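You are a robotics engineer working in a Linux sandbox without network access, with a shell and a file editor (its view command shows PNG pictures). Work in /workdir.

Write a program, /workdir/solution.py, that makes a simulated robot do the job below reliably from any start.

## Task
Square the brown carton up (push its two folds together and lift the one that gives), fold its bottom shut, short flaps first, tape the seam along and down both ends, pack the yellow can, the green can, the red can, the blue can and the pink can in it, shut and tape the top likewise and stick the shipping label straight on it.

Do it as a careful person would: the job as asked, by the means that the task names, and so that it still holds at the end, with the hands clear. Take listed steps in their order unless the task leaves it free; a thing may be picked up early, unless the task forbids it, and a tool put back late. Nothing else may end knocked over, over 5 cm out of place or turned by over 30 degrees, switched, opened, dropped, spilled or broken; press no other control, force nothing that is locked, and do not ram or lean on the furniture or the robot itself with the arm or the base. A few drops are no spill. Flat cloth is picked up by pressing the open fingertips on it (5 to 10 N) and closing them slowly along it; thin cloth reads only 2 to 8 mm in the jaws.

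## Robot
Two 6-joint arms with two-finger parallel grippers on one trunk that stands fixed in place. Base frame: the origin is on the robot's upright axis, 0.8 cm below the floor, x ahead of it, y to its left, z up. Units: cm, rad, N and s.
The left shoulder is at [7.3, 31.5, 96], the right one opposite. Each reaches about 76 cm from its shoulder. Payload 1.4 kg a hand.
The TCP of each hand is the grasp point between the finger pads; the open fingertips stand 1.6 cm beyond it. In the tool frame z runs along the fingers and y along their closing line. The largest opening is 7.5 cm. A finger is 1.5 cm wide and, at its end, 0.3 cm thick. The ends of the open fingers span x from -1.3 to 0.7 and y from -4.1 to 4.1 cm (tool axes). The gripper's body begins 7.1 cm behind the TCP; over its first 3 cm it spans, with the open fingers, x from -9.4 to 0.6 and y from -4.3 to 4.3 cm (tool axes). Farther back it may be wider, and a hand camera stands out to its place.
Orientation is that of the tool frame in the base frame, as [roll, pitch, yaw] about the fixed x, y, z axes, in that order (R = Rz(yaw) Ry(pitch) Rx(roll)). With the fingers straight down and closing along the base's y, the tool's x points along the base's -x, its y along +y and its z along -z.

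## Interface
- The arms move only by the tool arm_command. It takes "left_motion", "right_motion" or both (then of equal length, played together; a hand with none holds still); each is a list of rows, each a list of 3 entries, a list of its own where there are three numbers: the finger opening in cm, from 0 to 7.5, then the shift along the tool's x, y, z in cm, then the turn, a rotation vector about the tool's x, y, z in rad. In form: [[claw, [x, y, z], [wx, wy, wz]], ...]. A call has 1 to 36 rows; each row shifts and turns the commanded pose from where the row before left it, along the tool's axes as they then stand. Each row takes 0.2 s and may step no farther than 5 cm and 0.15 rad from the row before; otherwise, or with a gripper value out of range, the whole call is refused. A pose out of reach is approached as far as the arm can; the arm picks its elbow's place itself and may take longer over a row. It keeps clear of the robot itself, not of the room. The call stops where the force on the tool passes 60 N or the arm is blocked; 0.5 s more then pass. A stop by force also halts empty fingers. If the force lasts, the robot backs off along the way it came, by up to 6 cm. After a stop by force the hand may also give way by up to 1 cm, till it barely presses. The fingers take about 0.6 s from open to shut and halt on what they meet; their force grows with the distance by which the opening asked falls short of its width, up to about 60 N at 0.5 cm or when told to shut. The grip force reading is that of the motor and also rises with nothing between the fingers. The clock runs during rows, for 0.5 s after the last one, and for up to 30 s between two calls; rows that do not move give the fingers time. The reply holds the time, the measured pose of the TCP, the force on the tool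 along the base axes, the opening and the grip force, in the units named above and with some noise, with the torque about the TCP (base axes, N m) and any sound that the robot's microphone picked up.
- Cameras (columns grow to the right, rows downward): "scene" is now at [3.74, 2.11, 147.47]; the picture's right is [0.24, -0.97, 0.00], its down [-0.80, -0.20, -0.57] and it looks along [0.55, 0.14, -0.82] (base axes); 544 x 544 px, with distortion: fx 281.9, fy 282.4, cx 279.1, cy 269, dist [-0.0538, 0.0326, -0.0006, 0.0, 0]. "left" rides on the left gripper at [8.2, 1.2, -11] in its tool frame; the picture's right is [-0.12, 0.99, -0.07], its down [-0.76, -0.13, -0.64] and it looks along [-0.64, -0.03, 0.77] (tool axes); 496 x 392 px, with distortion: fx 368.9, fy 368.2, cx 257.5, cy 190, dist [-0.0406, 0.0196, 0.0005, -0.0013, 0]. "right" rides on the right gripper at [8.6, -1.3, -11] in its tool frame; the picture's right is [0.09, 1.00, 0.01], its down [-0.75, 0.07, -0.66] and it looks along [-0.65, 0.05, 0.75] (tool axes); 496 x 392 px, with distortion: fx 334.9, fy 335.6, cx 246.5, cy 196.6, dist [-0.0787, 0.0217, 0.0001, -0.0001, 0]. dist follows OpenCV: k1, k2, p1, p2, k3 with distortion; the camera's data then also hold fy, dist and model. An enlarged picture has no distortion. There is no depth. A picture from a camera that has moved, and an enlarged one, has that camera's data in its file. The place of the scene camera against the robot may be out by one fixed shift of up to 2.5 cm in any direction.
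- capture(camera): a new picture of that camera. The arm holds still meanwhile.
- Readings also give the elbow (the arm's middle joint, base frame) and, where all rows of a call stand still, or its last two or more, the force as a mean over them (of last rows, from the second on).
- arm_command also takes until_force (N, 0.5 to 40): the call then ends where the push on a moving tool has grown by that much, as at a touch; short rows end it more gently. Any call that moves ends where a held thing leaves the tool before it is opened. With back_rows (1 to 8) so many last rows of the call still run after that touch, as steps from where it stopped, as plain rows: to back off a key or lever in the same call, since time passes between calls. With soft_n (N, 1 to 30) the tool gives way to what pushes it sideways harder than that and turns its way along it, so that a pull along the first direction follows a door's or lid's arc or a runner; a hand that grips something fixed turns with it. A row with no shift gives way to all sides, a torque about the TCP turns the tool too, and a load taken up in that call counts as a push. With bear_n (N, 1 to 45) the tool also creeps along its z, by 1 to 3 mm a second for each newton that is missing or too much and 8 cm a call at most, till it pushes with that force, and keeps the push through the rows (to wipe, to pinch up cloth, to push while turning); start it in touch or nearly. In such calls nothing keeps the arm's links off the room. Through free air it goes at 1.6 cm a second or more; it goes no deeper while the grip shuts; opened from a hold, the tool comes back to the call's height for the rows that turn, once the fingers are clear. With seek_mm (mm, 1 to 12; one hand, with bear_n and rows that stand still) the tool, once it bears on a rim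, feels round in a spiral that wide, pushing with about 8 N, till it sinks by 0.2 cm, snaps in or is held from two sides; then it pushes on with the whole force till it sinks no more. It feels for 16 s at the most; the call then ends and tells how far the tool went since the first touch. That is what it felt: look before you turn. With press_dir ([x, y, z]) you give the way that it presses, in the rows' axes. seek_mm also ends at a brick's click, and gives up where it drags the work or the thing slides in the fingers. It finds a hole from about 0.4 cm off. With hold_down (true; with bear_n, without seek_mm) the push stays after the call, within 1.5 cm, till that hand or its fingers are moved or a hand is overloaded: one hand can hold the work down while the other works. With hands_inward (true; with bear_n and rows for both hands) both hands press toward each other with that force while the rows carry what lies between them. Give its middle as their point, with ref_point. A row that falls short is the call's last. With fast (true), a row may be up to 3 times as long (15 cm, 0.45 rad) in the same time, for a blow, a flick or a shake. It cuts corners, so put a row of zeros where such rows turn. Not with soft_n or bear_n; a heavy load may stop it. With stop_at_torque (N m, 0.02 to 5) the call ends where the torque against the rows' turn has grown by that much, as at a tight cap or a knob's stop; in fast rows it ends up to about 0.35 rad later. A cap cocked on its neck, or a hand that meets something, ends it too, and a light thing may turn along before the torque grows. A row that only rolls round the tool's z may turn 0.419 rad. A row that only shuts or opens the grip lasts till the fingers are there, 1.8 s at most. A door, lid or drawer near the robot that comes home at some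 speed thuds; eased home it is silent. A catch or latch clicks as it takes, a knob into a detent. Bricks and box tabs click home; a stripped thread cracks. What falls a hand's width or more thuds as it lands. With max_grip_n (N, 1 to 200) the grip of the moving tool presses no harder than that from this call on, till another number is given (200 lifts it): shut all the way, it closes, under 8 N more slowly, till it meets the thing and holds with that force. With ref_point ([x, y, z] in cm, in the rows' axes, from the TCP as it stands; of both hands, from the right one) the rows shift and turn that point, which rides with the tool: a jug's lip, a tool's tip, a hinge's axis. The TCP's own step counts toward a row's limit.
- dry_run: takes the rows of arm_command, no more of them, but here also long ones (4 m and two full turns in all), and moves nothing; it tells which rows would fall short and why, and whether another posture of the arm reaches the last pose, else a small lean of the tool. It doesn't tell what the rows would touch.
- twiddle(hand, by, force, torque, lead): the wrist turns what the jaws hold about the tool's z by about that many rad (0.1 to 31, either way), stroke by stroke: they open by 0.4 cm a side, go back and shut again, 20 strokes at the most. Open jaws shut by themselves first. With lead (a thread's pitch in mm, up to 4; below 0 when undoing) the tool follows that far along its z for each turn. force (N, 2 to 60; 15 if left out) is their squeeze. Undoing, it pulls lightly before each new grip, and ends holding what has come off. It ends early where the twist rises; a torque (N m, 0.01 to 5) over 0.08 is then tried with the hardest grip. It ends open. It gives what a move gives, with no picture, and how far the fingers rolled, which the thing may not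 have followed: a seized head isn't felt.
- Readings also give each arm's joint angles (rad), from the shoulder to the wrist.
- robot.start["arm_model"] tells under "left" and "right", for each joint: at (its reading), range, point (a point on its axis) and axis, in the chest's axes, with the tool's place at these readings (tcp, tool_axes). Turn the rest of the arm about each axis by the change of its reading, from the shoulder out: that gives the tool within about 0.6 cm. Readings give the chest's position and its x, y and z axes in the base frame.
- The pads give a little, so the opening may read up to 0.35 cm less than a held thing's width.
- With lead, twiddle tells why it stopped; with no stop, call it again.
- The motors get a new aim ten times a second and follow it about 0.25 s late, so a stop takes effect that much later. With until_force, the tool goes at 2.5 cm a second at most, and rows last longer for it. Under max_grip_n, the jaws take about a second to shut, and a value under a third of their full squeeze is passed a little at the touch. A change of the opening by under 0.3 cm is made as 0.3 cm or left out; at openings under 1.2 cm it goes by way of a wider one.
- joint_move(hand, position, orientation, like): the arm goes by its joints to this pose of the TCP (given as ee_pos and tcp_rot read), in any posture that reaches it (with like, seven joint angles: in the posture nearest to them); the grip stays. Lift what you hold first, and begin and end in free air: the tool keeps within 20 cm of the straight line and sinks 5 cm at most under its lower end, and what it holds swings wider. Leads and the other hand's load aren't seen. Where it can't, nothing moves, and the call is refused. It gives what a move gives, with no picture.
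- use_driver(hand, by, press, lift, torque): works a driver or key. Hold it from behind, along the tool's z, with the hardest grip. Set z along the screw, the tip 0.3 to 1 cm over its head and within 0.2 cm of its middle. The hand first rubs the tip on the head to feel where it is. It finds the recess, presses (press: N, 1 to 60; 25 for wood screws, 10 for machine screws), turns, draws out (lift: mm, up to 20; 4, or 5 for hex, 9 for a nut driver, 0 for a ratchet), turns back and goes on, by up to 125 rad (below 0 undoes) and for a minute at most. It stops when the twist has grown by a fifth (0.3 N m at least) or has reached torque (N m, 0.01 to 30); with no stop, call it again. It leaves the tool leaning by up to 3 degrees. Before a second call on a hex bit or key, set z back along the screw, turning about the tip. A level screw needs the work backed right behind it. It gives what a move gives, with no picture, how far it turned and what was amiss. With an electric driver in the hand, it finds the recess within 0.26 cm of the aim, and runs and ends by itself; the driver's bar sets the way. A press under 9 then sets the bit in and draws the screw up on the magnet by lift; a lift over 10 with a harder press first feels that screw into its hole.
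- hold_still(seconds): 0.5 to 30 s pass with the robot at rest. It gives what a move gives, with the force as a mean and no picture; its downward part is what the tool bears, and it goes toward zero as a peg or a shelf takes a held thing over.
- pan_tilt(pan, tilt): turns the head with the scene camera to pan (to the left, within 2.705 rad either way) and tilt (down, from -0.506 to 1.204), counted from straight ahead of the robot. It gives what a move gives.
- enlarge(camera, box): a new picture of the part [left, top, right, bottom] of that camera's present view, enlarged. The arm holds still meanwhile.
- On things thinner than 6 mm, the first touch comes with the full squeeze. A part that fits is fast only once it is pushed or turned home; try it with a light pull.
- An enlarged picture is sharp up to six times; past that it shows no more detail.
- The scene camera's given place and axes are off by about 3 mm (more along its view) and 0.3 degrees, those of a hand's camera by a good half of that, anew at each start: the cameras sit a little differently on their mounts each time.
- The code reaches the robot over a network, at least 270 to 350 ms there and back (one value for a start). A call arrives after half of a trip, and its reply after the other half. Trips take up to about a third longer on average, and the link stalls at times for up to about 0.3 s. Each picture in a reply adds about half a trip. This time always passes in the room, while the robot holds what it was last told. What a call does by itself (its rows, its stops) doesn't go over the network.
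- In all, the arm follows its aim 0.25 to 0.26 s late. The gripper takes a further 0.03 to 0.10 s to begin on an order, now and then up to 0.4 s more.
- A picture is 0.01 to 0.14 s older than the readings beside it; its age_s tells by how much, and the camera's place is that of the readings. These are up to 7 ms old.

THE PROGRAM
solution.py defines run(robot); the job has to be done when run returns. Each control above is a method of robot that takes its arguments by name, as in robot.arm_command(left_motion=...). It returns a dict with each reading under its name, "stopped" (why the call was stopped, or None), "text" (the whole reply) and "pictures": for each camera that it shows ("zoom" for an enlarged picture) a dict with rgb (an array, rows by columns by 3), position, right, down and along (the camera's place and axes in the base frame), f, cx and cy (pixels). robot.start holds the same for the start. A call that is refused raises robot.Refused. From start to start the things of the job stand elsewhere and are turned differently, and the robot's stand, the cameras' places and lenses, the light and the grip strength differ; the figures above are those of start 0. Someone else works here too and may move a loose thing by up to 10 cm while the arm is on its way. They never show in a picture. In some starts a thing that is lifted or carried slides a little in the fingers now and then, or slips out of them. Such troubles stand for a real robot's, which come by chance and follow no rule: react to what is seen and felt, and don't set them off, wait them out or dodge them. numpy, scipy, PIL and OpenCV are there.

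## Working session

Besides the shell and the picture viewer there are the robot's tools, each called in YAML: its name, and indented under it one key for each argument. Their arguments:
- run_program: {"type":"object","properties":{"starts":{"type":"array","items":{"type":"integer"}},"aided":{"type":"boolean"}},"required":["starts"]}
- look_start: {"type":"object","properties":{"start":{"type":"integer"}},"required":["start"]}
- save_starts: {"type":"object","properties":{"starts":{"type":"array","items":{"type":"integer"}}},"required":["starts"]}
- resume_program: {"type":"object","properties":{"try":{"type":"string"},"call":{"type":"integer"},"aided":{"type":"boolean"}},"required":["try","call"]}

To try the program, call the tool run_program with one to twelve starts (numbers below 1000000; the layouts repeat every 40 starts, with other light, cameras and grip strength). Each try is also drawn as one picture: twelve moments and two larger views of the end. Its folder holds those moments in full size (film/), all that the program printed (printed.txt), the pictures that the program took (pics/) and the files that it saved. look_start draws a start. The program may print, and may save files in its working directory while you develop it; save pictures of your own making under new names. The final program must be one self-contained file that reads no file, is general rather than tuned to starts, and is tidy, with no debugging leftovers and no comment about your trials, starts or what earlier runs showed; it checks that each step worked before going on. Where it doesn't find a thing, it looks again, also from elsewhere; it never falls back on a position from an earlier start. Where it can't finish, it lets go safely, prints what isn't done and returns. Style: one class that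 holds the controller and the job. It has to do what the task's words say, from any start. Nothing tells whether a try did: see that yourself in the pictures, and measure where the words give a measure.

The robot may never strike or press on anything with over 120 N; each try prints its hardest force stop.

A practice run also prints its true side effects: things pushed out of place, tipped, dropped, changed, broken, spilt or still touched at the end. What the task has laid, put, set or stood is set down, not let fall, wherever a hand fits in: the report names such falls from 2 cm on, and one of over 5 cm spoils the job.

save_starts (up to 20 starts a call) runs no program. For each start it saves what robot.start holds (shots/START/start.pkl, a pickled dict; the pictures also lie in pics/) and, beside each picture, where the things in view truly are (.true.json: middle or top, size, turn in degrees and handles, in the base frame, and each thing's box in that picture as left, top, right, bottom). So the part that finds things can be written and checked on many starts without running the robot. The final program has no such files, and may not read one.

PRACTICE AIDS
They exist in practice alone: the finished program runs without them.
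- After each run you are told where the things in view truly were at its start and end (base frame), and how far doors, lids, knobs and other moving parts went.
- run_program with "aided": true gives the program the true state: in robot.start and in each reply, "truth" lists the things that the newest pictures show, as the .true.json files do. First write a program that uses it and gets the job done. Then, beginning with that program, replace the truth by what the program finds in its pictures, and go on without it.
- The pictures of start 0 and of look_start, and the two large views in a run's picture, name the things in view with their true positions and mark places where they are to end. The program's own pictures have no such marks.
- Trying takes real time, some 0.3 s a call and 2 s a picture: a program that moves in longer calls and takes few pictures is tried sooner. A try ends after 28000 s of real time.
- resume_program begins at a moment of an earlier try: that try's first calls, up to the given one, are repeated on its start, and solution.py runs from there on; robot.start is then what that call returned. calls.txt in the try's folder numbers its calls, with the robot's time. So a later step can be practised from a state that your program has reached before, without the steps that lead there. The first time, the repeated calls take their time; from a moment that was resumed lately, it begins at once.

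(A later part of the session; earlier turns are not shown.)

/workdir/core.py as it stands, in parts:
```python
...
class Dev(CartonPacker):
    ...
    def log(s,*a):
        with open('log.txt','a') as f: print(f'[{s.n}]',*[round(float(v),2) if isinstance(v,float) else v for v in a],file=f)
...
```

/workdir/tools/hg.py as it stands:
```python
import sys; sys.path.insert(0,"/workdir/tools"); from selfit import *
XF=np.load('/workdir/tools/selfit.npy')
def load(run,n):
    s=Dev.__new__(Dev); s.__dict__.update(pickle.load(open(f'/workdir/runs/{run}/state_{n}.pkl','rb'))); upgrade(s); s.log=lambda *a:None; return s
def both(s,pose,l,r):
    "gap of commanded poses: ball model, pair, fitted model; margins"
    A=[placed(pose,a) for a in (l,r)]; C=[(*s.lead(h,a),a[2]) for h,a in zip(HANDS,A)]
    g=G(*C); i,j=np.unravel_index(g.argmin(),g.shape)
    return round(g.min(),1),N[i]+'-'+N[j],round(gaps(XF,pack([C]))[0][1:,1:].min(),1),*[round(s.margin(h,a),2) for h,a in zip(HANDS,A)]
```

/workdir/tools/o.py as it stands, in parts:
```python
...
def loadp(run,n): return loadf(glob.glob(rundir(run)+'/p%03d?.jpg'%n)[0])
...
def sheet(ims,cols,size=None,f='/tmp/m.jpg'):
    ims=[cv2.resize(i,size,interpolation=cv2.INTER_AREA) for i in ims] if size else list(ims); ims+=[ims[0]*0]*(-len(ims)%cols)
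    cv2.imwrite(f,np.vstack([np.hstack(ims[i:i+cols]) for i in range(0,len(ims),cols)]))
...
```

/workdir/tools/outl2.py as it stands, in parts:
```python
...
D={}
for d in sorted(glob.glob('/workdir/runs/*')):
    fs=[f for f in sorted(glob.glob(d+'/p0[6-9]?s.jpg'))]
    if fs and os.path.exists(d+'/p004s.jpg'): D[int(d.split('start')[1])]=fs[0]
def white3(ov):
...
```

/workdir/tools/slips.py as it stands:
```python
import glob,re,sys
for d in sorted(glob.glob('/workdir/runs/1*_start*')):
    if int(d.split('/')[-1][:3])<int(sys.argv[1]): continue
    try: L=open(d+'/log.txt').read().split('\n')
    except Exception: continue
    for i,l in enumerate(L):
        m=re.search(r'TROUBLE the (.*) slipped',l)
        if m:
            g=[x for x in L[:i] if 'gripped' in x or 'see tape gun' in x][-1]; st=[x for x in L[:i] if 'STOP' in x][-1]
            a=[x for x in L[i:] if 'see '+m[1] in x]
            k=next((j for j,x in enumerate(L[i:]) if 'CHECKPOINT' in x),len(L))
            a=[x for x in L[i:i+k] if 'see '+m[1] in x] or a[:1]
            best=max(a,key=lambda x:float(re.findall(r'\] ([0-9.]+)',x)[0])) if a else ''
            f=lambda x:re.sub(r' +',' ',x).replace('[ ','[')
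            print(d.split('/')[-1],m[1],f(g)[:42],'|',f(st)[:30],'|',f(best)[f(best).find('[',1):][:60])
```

```bash
cd /workdir; grep -n -B8 -A16 "slipped" runs/134_start401/log.txt | cut -d- -f2- | cut -c1-170; python3 - <<'E'
import sys; sys.path.insert(0,"/workdir/tools")
from hg import *; from o import *
last=None
for f in sorted(glob.glob('runs/134_start401/truth_*.json')):
    for t in json.load(open(f)):
        if 'gun' in t['name']:
            x={k:v for k,v in t.items() if k in('centre','yaw','tilt','foot_top_z')}
            if x!=last: print(f[-8:],x)
            last=x
print([os.path.basename(f) for f in sorted(glob.glob('runs/134_start401/p*.jpg'))][-40:])
E
```

```text
[273] roll [-11.59  -5.31  54.     4.5   -1.5 ] at [-11.54  -0.19  -5.85] F [ 3. -1. -0.] lean 54 rips 1
[274] TEXT heard: snap
[274] roll [-12.04  -6.15  28.     5.  ] at [-11.46   0.71  -5.11] F [ 5. -0. -1.] lean 29 rips 0
[275] roll [-15.04   7.    30.  ] at [-14.96   0.22   7.02] F [-1. -2.  2.] lean 30 rips 0
[276] cut TRUE babo=90 frbo=90 lebo=93 lewa=87 ribo=94 ([39.0, -7.6, 87.5], -12.0, 90) [40.6, -0.1, 92.5]
[277] sounds rip rip rip edge rip rip rip rip rip rip rip rip rip rip edge rip snap 
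[279] STOP stopped in row 4 (right hand): the held thing left the tool; the commanded pose is now the measured one
[279] TEXT heard: thud
132:[279] TROUBLE the tape gun slipped out of the hand
[288] SEARCH carton
[290] see carton [ 41.4  -0.3  93.  -12.   88.   70.   84.   95.   38. ] 0.98 T 
[290] spill 0.06
[291] see carton [ 30.4 -47.5  93.  -61.   87.   95.   50.   99.   98. ] 0.18 T 
[291] spill 0.03
[292] see carton [ 41.3  -0.3  93.  -12.   88.   70.   84.   95.   37. ] 0.98 T 
[292] CHECKPOINT tape  t 581.2
[294] see tape gun [ 32.8 -39.3  77.3 -69. ] 0.47 off [ 4.6 -4.6 -1.6  1.5]
[296] see tape gun [ 30.8 -42.1  77.3 -79. ] 0.48 off [ 2.7 -6.7 -1.6 -8.4]
[298] see tape gun [ 28.7 -44.4  77.3 -85. ] 0.53 off [  1.7  -7.3  -1.6 -12. ]
[300] see tape gun [ 27.7 -46.2  77.3 -85. ] 0.54 off [  1.7  -7.8  -1.6 -11. ]
[300] TROUBLE the tape gun could not be gripped
[308] SEARCH carton
[310] see carton [ 41.4  -0.3  93.  -12.   88.   75.   40.   94.  103. ] 0.98 T 
[310] spill 0.04
[311] see carton [ 41.3  -0.3  93.  -12.   88.   75.   40.   94.  100. ] 0.98 T 
004.json {'centre': [34.7, -33.9, 77.3], 'yaw': -69.0, 'tilt': 0, 'foot_top_z': [74.4, 80.2]}
245.json {'centre': [56.4, -4.1, 114.2], 'yaw': 2.0, 'tilt': 94, 'foot_top_z': [97.7, 130.6]}
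249.json {'centre': [56.3, -4.1, 114.2], 'yaw': 2.0, 'tilt': 94, 'foot_top_z': [97.7, 130.6]}
266.json {'centre': [50.3, -2.7, 108.8], 'yaw': 1.0, 'tilt': 91, 'foot_top_z': [93.1, 124.4]}
276.json {'centre': [23.2, 4.7, 115.1], 'yaw': -13.0, 'tilt': 91, 'foot_top_z': [98.6, 131.5]}
289.json {'centre': [28.2, -34.7, 78.9], 'yaw': -71.0, 'tilt': 90, 'foot_top_z': [71.0, 86.9]}
296.json {'centre': [28.1, -35.4, 78.9], 'yaw': -71.0, 'tilt': 90, 'foot_top_z': [71.0, 86.9]}
298.json {'centre': [27.0, -37.1, 78.9], 'yaw': -73.0, 'tilt': 90, 'foot_top_z': [71.0, 86.9]}
300.json {'centre': [26.0, -38.4, 78.9], 'yaw': -74.0, 'tilt': 90, 'foot_top_z': [71.0, 86.9]}
313.json {'centre': [26.2, -38.4, 79.0], 'yaw': -74.0, 'tilt': 87, 'foot_top_z': [70.9, 87.1]}
315.json {'centre': [26.1, -38.5, 78.9], 'yaw': -74.0, 'tilt': 90, 'foot_top_z': [71.0, 86.9]}
['p163z.jpg', 'p170z.jpg', 'p173z.jpg', 'p177z.jpg', 'p181z.jpg', 'p184z.jpg', 'p188z.jpg', 'p194z.jpg', 'p198z.jpg', 'p201z.jpg', 'p204z.jpg', 'p207z.jpg', 'p211z.jpg', 'p217z.jpg', 'p220z.jpg', 'p229z.jpg', 'p238z.jpg', 'p240r.jpg', 'p245z.jpg', 'p247z.jpg', 'p249z.jpg', 'p266z.jpg', 'p276z.jpg', 'p289s.jpg', 'p290z.jpg', 'p291z.jpg', 'p292z.jpg', 'p294r.jpg', 'p296r.jpg', 'p298r.jpg', 'p300r.jpg', 'p309s.jpg', 'p310z.jpg', 'p311z.jpg', 'p313r.jpg', 'p315s.jpg', 'p316z.jpg', 'p318r.jpg', 'p320r.jpg', 'p322r.jpg']
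```

```bash
cd /workdir && rm -f /tmp/m.jpg; python3 - <<'E'
import sys; sys.path.insert(0,"/workdir/tools")
from hg import *; from o import *
ims=[loadp('134_start401',n)['rgb'][...,::-1].copy() for n in (289,290,294,300,316,322)]
sheet(ims,3,(480,440))
E
python3 tools/slips.py 2>/dev/null | grep -i gun | cut -c1-200 | tail -30
```

```text
(no output)
```

View /tmp/m.jpg

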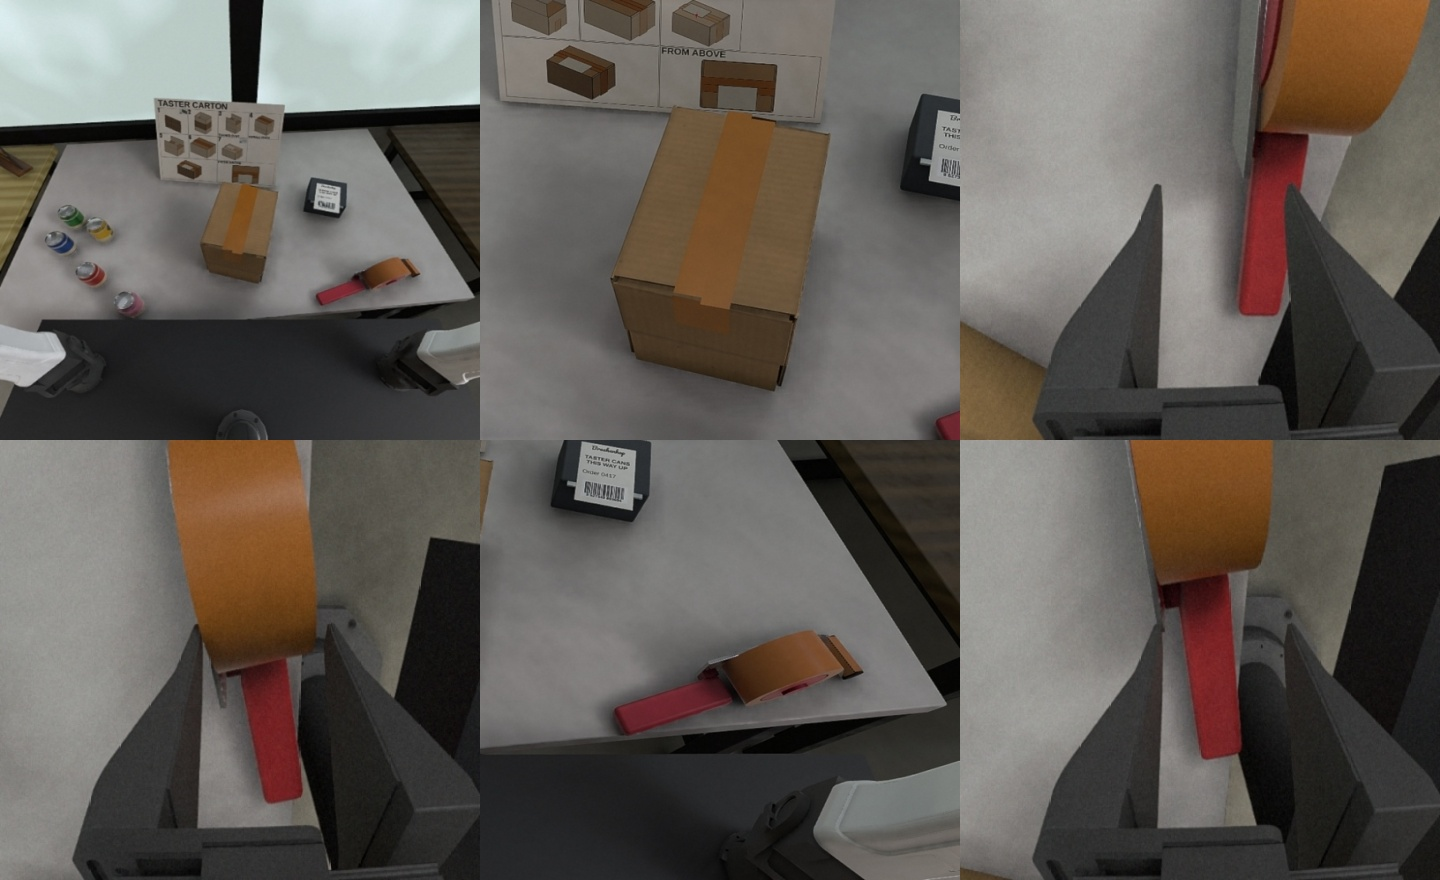

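```bash
cd /workdir && cat > tools/gunslips.py <<'E'
import sys; sys.path.insert(0,"/workdir/tools")
from hg import *; from o import *
N=0
for d in sorted(glob.glob('/workdir/runs/*')):
    if not os.path.exists(d+'/log.txt'): continue
    L=open(d+'/log.txt').read().split('\n')
    N+=any('CHECKPOINT tape' in l for l in L) and os.path.exists(d+'/p004s.jpg')
    for i,l in enumerate(L):
        if 'TROUBLE the tape gun slipped' in l:
            n=int(l[1:l.index(']')]); T=[]
            for f in sorted(glob.glob(d+'/truth_*.json')):
                for t in json.load(open(f)):
                    if 'gun' in t['name']: T.append((int(f[-8:-5]),t['centre'],t['yaw'],t['tilt']))
            prev=[x for x in L[:i] if 'STOP' not in x and 'TEXT' not in x][-1]
            print(d[14:],n,prev[:40],'|',T[0][1:] if T else '', '->',[t for t in T if t[0]>n][:1])
print(N)
E
python3 tools/gunslips.py; sed -n 100,171p src/60_tape.py
```

```text
107_start259 458 [455] see tape gun [ 25.8 -38.1  77.3 -8 | ([24.7, -37.5, 77.2], -88.0, 0) -> [(468, [22.2, -35.1, 77.2], -84.0, 0)]
114_start296 246 [243] see tape gun [ 48.7 -33.9  77.8 -7 | ([49.7, -25.0, 77.7], -112.0, 0) -> [(257, [45.6, -30.9, 77.7], -75.0, 0)]
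114_start296 572 [569] see tape gun [ 43.8 -31.1  77.8 -7 | ([49.7, -25.0, 77.7], -112.0, 0) -> [(582, [43.6, -31.4, 77.7], -74.0, 0)]
127_start327 236 [233] see tape gun [ 48.7 -33.8  76.2 -9 | ([48.3, -24.7, 76.1], -114.0, 0) -> [(246, [45.4, -32.6, 76.1], -94.0, 0)]
131_start385 237 [234] see tape gun [ 41.1 -35.2  76.3 -8 | ([41.8, -35.1, 76.2], -93.0, 0) -> [(247, [38.5, -33.3, 76.2], -83.0, 0)]
134_start401 279 [277] sounds rip rip rip edge rip rip ri | ([34.7, -33.9, 77.3], -69.0, 0) -> [(289, [28.2, -34.7, 78.9], -71.0, 90)]
134_start408 506 [504] sounds rip rip rip rip edge rip ri | ([34.5, -33.8, 77.7], -88.0, 0) -> [(516, [35.2, -34.8, 77.7], -103.0, 0)]
123
            self.gun_home = None

    def roller_at(self, x, z, lean, along=0, up=0):
        """The aim (carton frame) with the roller over the seam and the handle leaning toward the robot."""
        axes = turn(1, -rad(lean)) @ np.c_[-Z, X, -Y]
        aim = placed((vec(x, 0, z) - axes @ GUN_ROLLER, axes), self.held['right']['grasp'])
        return changed(aim, force=vec(along, 0, up))

    def roll(self, *waypoints, step=0.5, dwell=0):
        """Moves the gun while the left hand leans against its push, and gives the roller's x and z."""
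        hold, along = self.aim['left'], self.carton[1][:, 0]
        aims = [placed(self.carton, self.roller_at(*waypoint)) for waypoint in waypoints]
        n = len(self.sounds)  #DEV
        self.move(step=step, dwell=dwell, right=aims,
                  left=[changed(hold, force=hold[3] * Z - along * (aim[3] @ along)) for aim in aims])
        x, y, z = (self.tip('right') - self.carton[0]) @ self.carton[1]
        self.log('roll', vec(*waypoints[-1]), 'at', vec(x, y, z), 'F', (self.push('right') @ self.carton[1]).round(), 'lean', round(deg(np.arcsin((self.pose('right')[1] @ self.held['right']['grasp'][1].T)[2, 1]))), 'rips', self.sounds[n:].count('rip'))  #DEV
        return x, z

    @staticmethod
    def across_seam(height, opening, force=0):
        """The left hand's aim with one fingertip on each long flap, at the near end."""
        return touch(vec(-6.5, 0, height + 0.2), frame(0.3 * X - Z, -X), opening, -force * Z)

    def hold_flaps_shut(self):
        self.approach(left=lambda: self.across_seam(8.5, 7.5))
        self.move(self.carton, 1, dwell=3, left=[self.across_seam(*waypoint) for waypoint in (
            (7, 7.5), (3.6, 7.5), (2, 6.3, 4), (1, 5.7, 8), (0, 5.5, 24), (0, 3, 24))])
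        self.expect('the long flaps do not go down', 'left')

    def tape_seam(self):
        """With the flaps held shut: up the far end, along the seam and down the near end, feeling for both edges."""
        def beside_seam(height, force=0):
            return touch(vec(-2, 6.3, height + 0.2), self.long_fork('left', 90)[1], 0, -force * Z)

        self.flaps[:] = 90
        self.see_carton()
        self.travel('right', self.roller_at(14.5, 3, 12), self.carton)
        self.sounds = ''
        self.move(self.carton, right=[self.roller_at(14, -6, 8), self.roller_at(12.4, -6, 8)])
        wall = self.roll((11.5, -6, 8, -6), dwell=2)[0]
        x = wall = self.roll((wall, -5, 8, -5, 1), (wall, -1.5, 14, -4.5, 1), step=0.4)[0]
        for height in np.arange(-1.1, 4, 0.35):
            x, top = self.roll((wall, height, 14, -4.5 if x > wall - 0.3 else -2.5, 0.7), step=0.2)
            if x < wall - 1:
                break
        self.sounds += 'edge '
        top = self.roll((wall - 1.2, top + 0.1, 14))[1]
        self.roll((wall - 1.2, top - 0.1, 14, 0, -5.5))
        top = self.roll((wall - 5.5, top, 3, -1, -6))[1]
        self.move(left=[changed(self.aim['left']), changed(self.aim['left'], self.carton[1] @ vec(-2, 2, 2.5))])
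        self.move(self.carton, left=[changed(beside_seam(3), vec(-4, 1, 0)), beside_seam(3), beside_seam(0),
                                     beside_seam(0, 20)])
        self.snap('hold2', self.carton[0], 16)  #DEV
        top = self.roll((0, top, 20, -1, -6), (-7, top, 38, -1, -6), (-9.5, top, 43, -1, -4.5), step=0.6)[1]
        for place in np.arange(-10.2, -16, -0.5):
            x, z = self.roll((place, top, 45, -0.5, np.interp(place, (-11.7, -10.7), (-2.7, -4))), step=0.25)
            if z < top - 0.7:
                break
        x = self.roll((x, top - 1.5, 50, 0, -1), (x, top - 1.7, 54, 4, -1), step=0.4)[0]
        self.sounds += 'edge '
        self.cut_tape(*self.roll((x, top - 6.2, 54, 4.5, -1.5), step=0.4))
        self.move(self.carton, left=[beside_seam(0), beside_seam(7)])
        self.log('sounds', self.sounds)  #DEV
        if not re.search(WHOLE_STRIP, self.sounds):
            raise RuntimeError('the tape did not run from end to end')

    def cut_tape(self, x, z):
        """Tips the blade onto the tape, and takes the gun off the carton."""
        self.roll((x, z, 40, 5), (x - 0.5, z - 0.3, 28, 5), dwell=1)
        self.roll((x - 3, z, 30), (x - 3.5, 7, 30), step=1.5)
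        self.snap('cut', self.carton[0], 16)  #DEV
```

```bash
cd /workdir && grep -B32 "TROUBLE the tape did" runs/134_start406/log.txt | cut -c1-125; grep "pivot" runs/134_start406/log.txt; echo; grep -B5 -A1 "TROUBLE a move" runs/134_start408/log.txt | cut -c1-260; echo; grep -m24 "place\|room\|short\|TROUBLE" runs/134_start411/log.txt | cut -c1-130
```

```text
[243] CHECKPOINT tape  t 482.0
[245] see tape gun [ 33.7 -36.4  77.5 -81. ] 0.87 off [-0.4  0.2  0.3  1.9]
[250] pivot 1.6 0.79
[252] see carton [ 41.5   0.9  93.2 -15.   86.   95.   95.   51.   47. ] 0.86 T bb48 fb53 lb96 lt-1 lw87 rb96
[253] expect the long flaps do not go down [-0.7 -0.2 -0.6]
[254] see carton [ 41.5   1.2  93.2 -16.   86.   90.   90.   90.   90. ] 0.82 T bb90 fb90 lb92 lt-1 lw87 rb94
[257] roll [11.5 -6.   8.  -6. ] at [11.88  0.26 -5.78] F [-6.  1. -2.] lean 8 rips 0
[258] roll [11.88 -1.5  14.   -4.5   1.  ] at [11.98  0.42 -1.19] F [-4.  0.  0.] lean 14 rips 1
[259] roll [11.98 -1.1  14.   -4.5   0.7 ] at [11.96  0.32 -0.75] F [-4. -0.  0.] lean 14 rips 1
[260] roll [11.98 -0.75 14.   -4.5   0.7 ] at [11.96  0.32 -0.62] F [-5. -1.  1.] lean 14 rips 0
[261] roll [11.98 -0.4  14.   -4.5   0.7 ] at [11.94  0.33 -0.23] F [-5. -1.  1.] lean 14 rips 0
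[262] roll [11.98 -0.05 14.   -4.5   0.7 ] at [11.94  0.33  0.33] F [-4. -0.  0.] lean 14 rips 0
[263] roll [11.98  0.3  14.   -4.5   0.7 ] at [11.91  0.32  0.8 ] F [-4. -0.  0.] lean 14 rips 0
[264] roll [11.98  0.65 14.   -4.5   0.7 ] at [11.65  0.31  1.32] F [-4.  0.  0.] lean 14 rips 0
[265] roll [11.98  1.   14.   -2.5   0.7 ] at [11.67  0.41  1.55] F [-2.  0. -0.] lean 14 rips 0
[266] roll [11.98  1.35 14.   -2.5   0.7 ] at [11.35  0.46  2.06] F [-2.  1. -1.] lean 13 rips 0
[267] roll [11.98  1.7  14.   -2.5   0.7 ] at [11.2   0.39  2.1 ] F [-2.  0. -0.] lean 13 rips 0
[268] roll [11.98  2.05 14.   -2.5   0.7 ] at [10.27  0.42  2.31] F [-1. -0.  0.] lean 12 rips 0
[269] roll [10.78  2.41 14.  ] at [10.58  0.19  2.43] F [ 0.  0. -1.] lean 13 rips 0
[270] roll [10.78  2.33 14.    0.   -5.5 ] at [10.47  0.14  2.14] F [ 0.  0. -6.] lean 13 rips 1
[271] roll [ 6.48  2.43  3.   -1.   -6.  ] at [ 5.69 -0.23  1.98] F [-1.  0. -6.] lean 1 rips 1
[274] hold2 TRUE babo=90 frbo=90 lebo=92 lewa=87 ribo=94 ([39.9, -6.4, 87.5], -16.0, 90) [42.1, 1.0, 92.5]
[276] roll [-9.5   1.98 43.   -1.   -4.5 ] at [-10.38   0.57   2.16] F [ 0.  0. -5.] lean 42 rips 8
[277] roll [-10.2    2.16  45.    -0.5   -4.  ] at [-11.64   0.17   1.4 ] F [ 2.  2. -5.] lean 42 rips 0
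[278] roll [-11.64   0.46  54.     4.    -1.  ] at [-11.85  -0.43  -0.3 ] F [ 4.  1. -0.] lean 53 rips 0
[279] TEXT heard: snap, rip
[279] roll [-11.85  -4.04  54.     4.5   -1.5 ] at [-11.81  -0.41  -4.89] F [ 3. -1.  0.] lean 53 rips 1
[280] TEXT heard: snap
[280] roll [-12.31  -5.19  28.     5.  ] at [-11.7    0.85  -3.71] F [ 6.  2. -4.] lean 30 rips 0
[281] roll [-15.31   7.    30.  ] at [-15.36   0.39   7.25] F [-0. -1.  0.] lean 30 rips 0
[282] cut TRUE babo=90 frbo=90 lebo=92 lewa=88 ribo=94 None [42.3, 1.0, 92.5]
[283] sounds rip rip edge rip rip rip rip rip rip rip rip rip rip edge snap rip snap 
[283] TROUBLE the tape did not run from end to end
[250] pivot 1.6 0.79
[309] pivot 1.38 0.83
[554] pivot 1.26 0.77

[314] set | l [43.5  4.2 81.1] lag [-0.5  0.  -0.7] F [-1.  1.  3.] w 6.32
[315] CHECKPOINT pack_can green t 663.9
[316] TEXT left hand out of reach, approached as far as the arm can: row 14 (row 14: the arm would meet the robot's body; short by 1.0 cm and 0.035 rad)
[318] TEXT left hand out of reach, approached as far as the arm can: row 1 (row 1: the arm would meet the robot's body; short by 0.5 cm and 0.017 rad)
[320] TEXT left hand out of reach, approached as far as the arm can: row 1 (row 1: the arm would meet the robot's body; short by 0.3 cm and 0.017 rad)
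[321] TROUBLE a move failed: out of reach
[327] LEANT 12.78

[104] place [40.    2.   73.08] -90.0 {'yellow': -1.2, 'blue': 1.1, 'pink': 1.5}
[127] short [ 3.5 -3.  -0. ] [-0.   1.4  0. ]
[128] short [ 0.2 -0.5 -0. ] [0.1 0.6 0. ]
[130] room -3.08 9.81
[130] place [40.    2.   73.08] -90.0 {'blue': 1.1, 'pink': 1.5}
[135] short [ 2.3 -2.9  0. ] [ 1.  -1.8 -0. ]
[136] short [ 0.7 -0.7 -0. ] [ 0.1  0.5 -0. ]
[137] short [ 0.   0.1 -0. ] [0.1 0.7 0. ]
[139] room -1.11 5.45
[139] place [40.    2.   73.08] -90.0 {'blue': 1.1, 'pink': 1.5}
[144] short [ 2.4 -3.2  0. ] [ 1.2 -2.6 -0. ]
[145] short [ 0.8 -0.6 -0. ] [-0.1  0.7 -0. ]
[146] short [ 0.3 -0.1 -0. ] [-0.2  0.9 -0. ]
[149] room -0.58 4.48
[149] place [40.    2.   73.08] -90.0 {'blue': 1.1, 'pink': 1.5}
[154] short [ 2.1 -3.3 -0. ] [ 1.5 -2.6 -0. ]
[155] short [ 0.8 -0.7 -0. ] [-0.1  0.7 -0. ]
[156] short [ 0.4 -0.2 -0. ] [-0.2  1.  -0. ]
[159] room -0.57 4.56
[159] TROUBLE the flat carton does not slide
[172] place [40.    2.   73.08] -90.0 {'blue': 1.1, 'pink': 1.5}
[177] short [ 2.3 -3.   0. ] [ 1.2 -2.3 -0. ]
[178] short [ 1.  -0.6 -0. ] [-0.1  0.4 -0. ]
[179] short [ 0.6 -0.1 -0. ] [-0.1  0.6 -0. ]
```

```bash
cd /workdir && grep -l "did not run" runs/*/log.txt; grep -l "does not slide" runs/*/log.txt; awk -F'[][]' '$2>=100 && $2<=300' runs/134_start411/log.txt | grep "see carton\|room\|place\|CHECK" | grep -v "0\.[0-6][0-9]* T" | cut -c1-60 | awk '{printf "%s | ", $0} NR%2==0{print ""}' | head -50; grep -A14 "TROUBLE a move" runs/134_start408/log.txt | cut -c1-200
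```

```text
runs/106_start249/log.txt
runs/134_start406/log.txt
runs/086_start88/log.txt
runs/100_start191/log.txt
runs/106_start241/log.txt
runs/107_start272/log.txt
runs/126_start323/log.txt
runs/134_start411/log.txt
[104] CHECKPOINT lay_carton_open  t 137.3 | [104] place [40.    2.   73.08] -90.0 {'yellow': -1.2, 'blue | 
[125] see carton [ 31.6   9.8  73.1 -74.    2.    0.    0.   | [130] see carton [ 34.8   8.4  73.1 -81.    2.    0.    0.   | 
[130] room -3.08 9.81 | [130] place [40.    2.   73.08] -90.0 {'blue': 1.1, 'pink':  | 
[133] see carton [ 34.8   8.4  73.1 -81.    2.    0.    0.   | [139] see carton [ 37.4   6.3  73.1 -88.    2.    0.    0.   | 
[139] room -1.11 5.45 | [139] place [40.    2.   73.08] -90.0 {'blue': 1.1, 'pink':  | 
[142] see carton [ 37.4   6.3  73.1 -88.    2.    0.    0.   | [149] see carton [ 37.9   6.   73.1 -90.    2.    0.    0.   | 
[149] room -0.58 4.48 | [149] place [40.    2.   73.08] -90.0 {'blue': 1.1, 'pink':  | 
[152] see carton [ 37.7   6.   73.1 -89.    2.    0.    0.   | [159] see carton [ 37.9   5.9  73.1 -89.    2.    0.    0.   | 
[159] room -0.57 4.56 | [170] see carton [ 37.8   5.8  73.1 -89.    2.    0.    0.   | 
[171] see carton [ 69.  -86.7  73.1 -89.    2.    0.    0.   | [172] see carton [ 37.9   5.8  73.1 -89.    2.    0.    0.   | 
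[172] CHECKPOINT lay_carton_open  t 280.6 | [172] place [40.    2.   73.08] -90.0 {'blue': 1.1, 'pink':  | 
[175] see carton [ 37.9   5.8  73.1 -89.    2.    0.    0.   | [181] see carton [ 38.1   5.7  73.1 -89.    2.    0.    0.   | 
[181] room -0.51 4.31 | [181] place [40.    2.   73.08] -90.0 {'blue': 1.1, 'pink':  | 
[184] see carton [ 38.    5.7  73.1 -89.    2.    0.    0.   | [190] see carton [ 38.3   5.4  73.1 -90.    2.    0.    0.   | 
[190] room -0.33 3.79 | [190] place [40.    2.   73.08] -90.0 {'blue': 1.1, 'pink':  | 
[193] see carton [ 38.3   5.4  73.1 -90.    2.    0.    0.   | [199] see carton [ 38.2   5.2  73.1 -89.    2.    0.    0.   | 
[199] room -0.26 3.78 | [199] place [40.    2.   73.08] -90.0 {'blue': 1.1, 'pink':  | 
[202] see carton [ 38.2   5.4  73.1 -89.    2.    0.    0.   | [208] see carton [ 38.3   5.1  73.1 -89.    2.    0.    0.   | 
[208] room -0.22 3.64 | [219] see carton [ 38.2   5.2  73.1 -89.    2.    0.    0.   | 
[220] see carton [ 69.  -86.1  73.1 -86.    2.    0.    0.   | [221] see carton [ 38.3   5.2  73.1 -89.    2.    0.    0.   | 
[221] CHECKPOINT lay_carton_open  t 365.6 | [221] place [40.    2.   73.08] -90.0 {'blue': 1.1, 'pink':  | 
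[224] see carton [ 38.3   5.2  73.1 -89.    2.    0.    0.   | [230] see carton [ 38.4   5.   73.1 -90.    2.    0.    0.   | 
[230] room -0.15 3.48 | [230] place [40.    2.   73.08] -90.0 {'blue': 1.1, 'pink':  | 
[233] see carton [ 38.4   5.   73.1 -90.    2.    0.    0.   | [239] see carton [ 38.4   4.8  73.1 -89.    2.    0.    0.   | 
[239] room -0.05 3.33 | [239] place [40.    2.   73.08] -90.0 {'blue': 1.1, 'pink':  | 
[242] see carton [ 38.4   4.9  73.1 -89.    2.    0.    0.   | [248] see carton [ 38.4   4.7  73.1 -89.    2.    0.    0.   | 
[248] room 0.04 3.23 | [248] place [40.    2.   73.08] -90.0 {'blue': 1.1, 'pink':  | 
[251] see carton [ 38.5   4.7  73.1 -89.    2.    0.    0.   | [257] see carton [ 38.7   4.5  73.1 -90.    2.    0.    0.   | 
[257] room 0.19 2.82 | [268] see carton [ 38.7   4.5  73.1 -90.    2.    0.    0.   | 
[269] see carton [ 38.6   4.6  73.1 -89.    2.    0.    0.   | [269] CHECKPOINT lay_carton_open  t 449.4 | 
[269] place [40.    2.   73.08] -90.0 {'blue': 1.1, 'pink':  | [272] see carton [ 38.6   4.6  73.1 -89.    2.    0.    0.   | 
[278] see carton [ 38.7   4.4  73.1 -89.    2.    0.    0.   | [278] room 0.24 2.83 | 
[278] CHECKPOINT room t 470.4 | [281] see carton [ 38.6   4.4  73.1 -89.    2.    0.    0.   | 
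[293] see carton [ 39.9   3.9  73.1 -96.   57.    0.    0.   | [293] CHECKPOINT stand_carton_up  t 504.1 | 
[296] see carton [ 39.9   3.9  73.1 -96.   57.    0.    0.   | [321] TROUBLE a move failed: out of reach
[327] LEANT 12.78
[329] SEARCH carton
[331] see carton [ 37.8   8.8  86.4 -17.   92.   -1.    0.   -2.    0. ] 0.97 T rt1
[331] spill 0.0
[332] see carton [ 37.8   8.8  86.4 -18.   92.   -1.    0.   -2.    0. ] 0.97 T rt1
[332] CHECKPOINT pack_can green t 685.5
[333] TEXT left hand out of reach, approached as far as the arm can: row 8 (row 8: the arm would meet the robot's body; short by 0.5 cm and 0.017 rad)
[336] see green can [24.3  32.   79.3   0.    0.    2.75  8.78] 0.76 off [ 0.3  0.4 -0.   0. ]
[339] gripped | l [24.2 32.  81.1] lag [-0.1  0.   0.1] F [ 0.  0. -0.] w 5.42
[342] see carton [ 37.8   8.8  86.4 -18.   92.   -1.    0.   -2.    0. ] 0.94 T lw87 rt1
[346] in TRUE frbo=90 lewa=87 rito=1 ([35.8, 1.1, 80.5], 162.0, 90) [38.1, 8.4, 75.6]
[346] in | l [36.7  5.6 78.9] lag [0.2 0.1 0.4] F [-0. -0. -2.] w 5.42
[346] expect the green can does not go into the carton [0.2 0.1 0.4]
[348] set | l [36.8  6.7 82.4] lag [-0.1  0.1 -0.1] F [-0.  0. -0.] w 6.32
```

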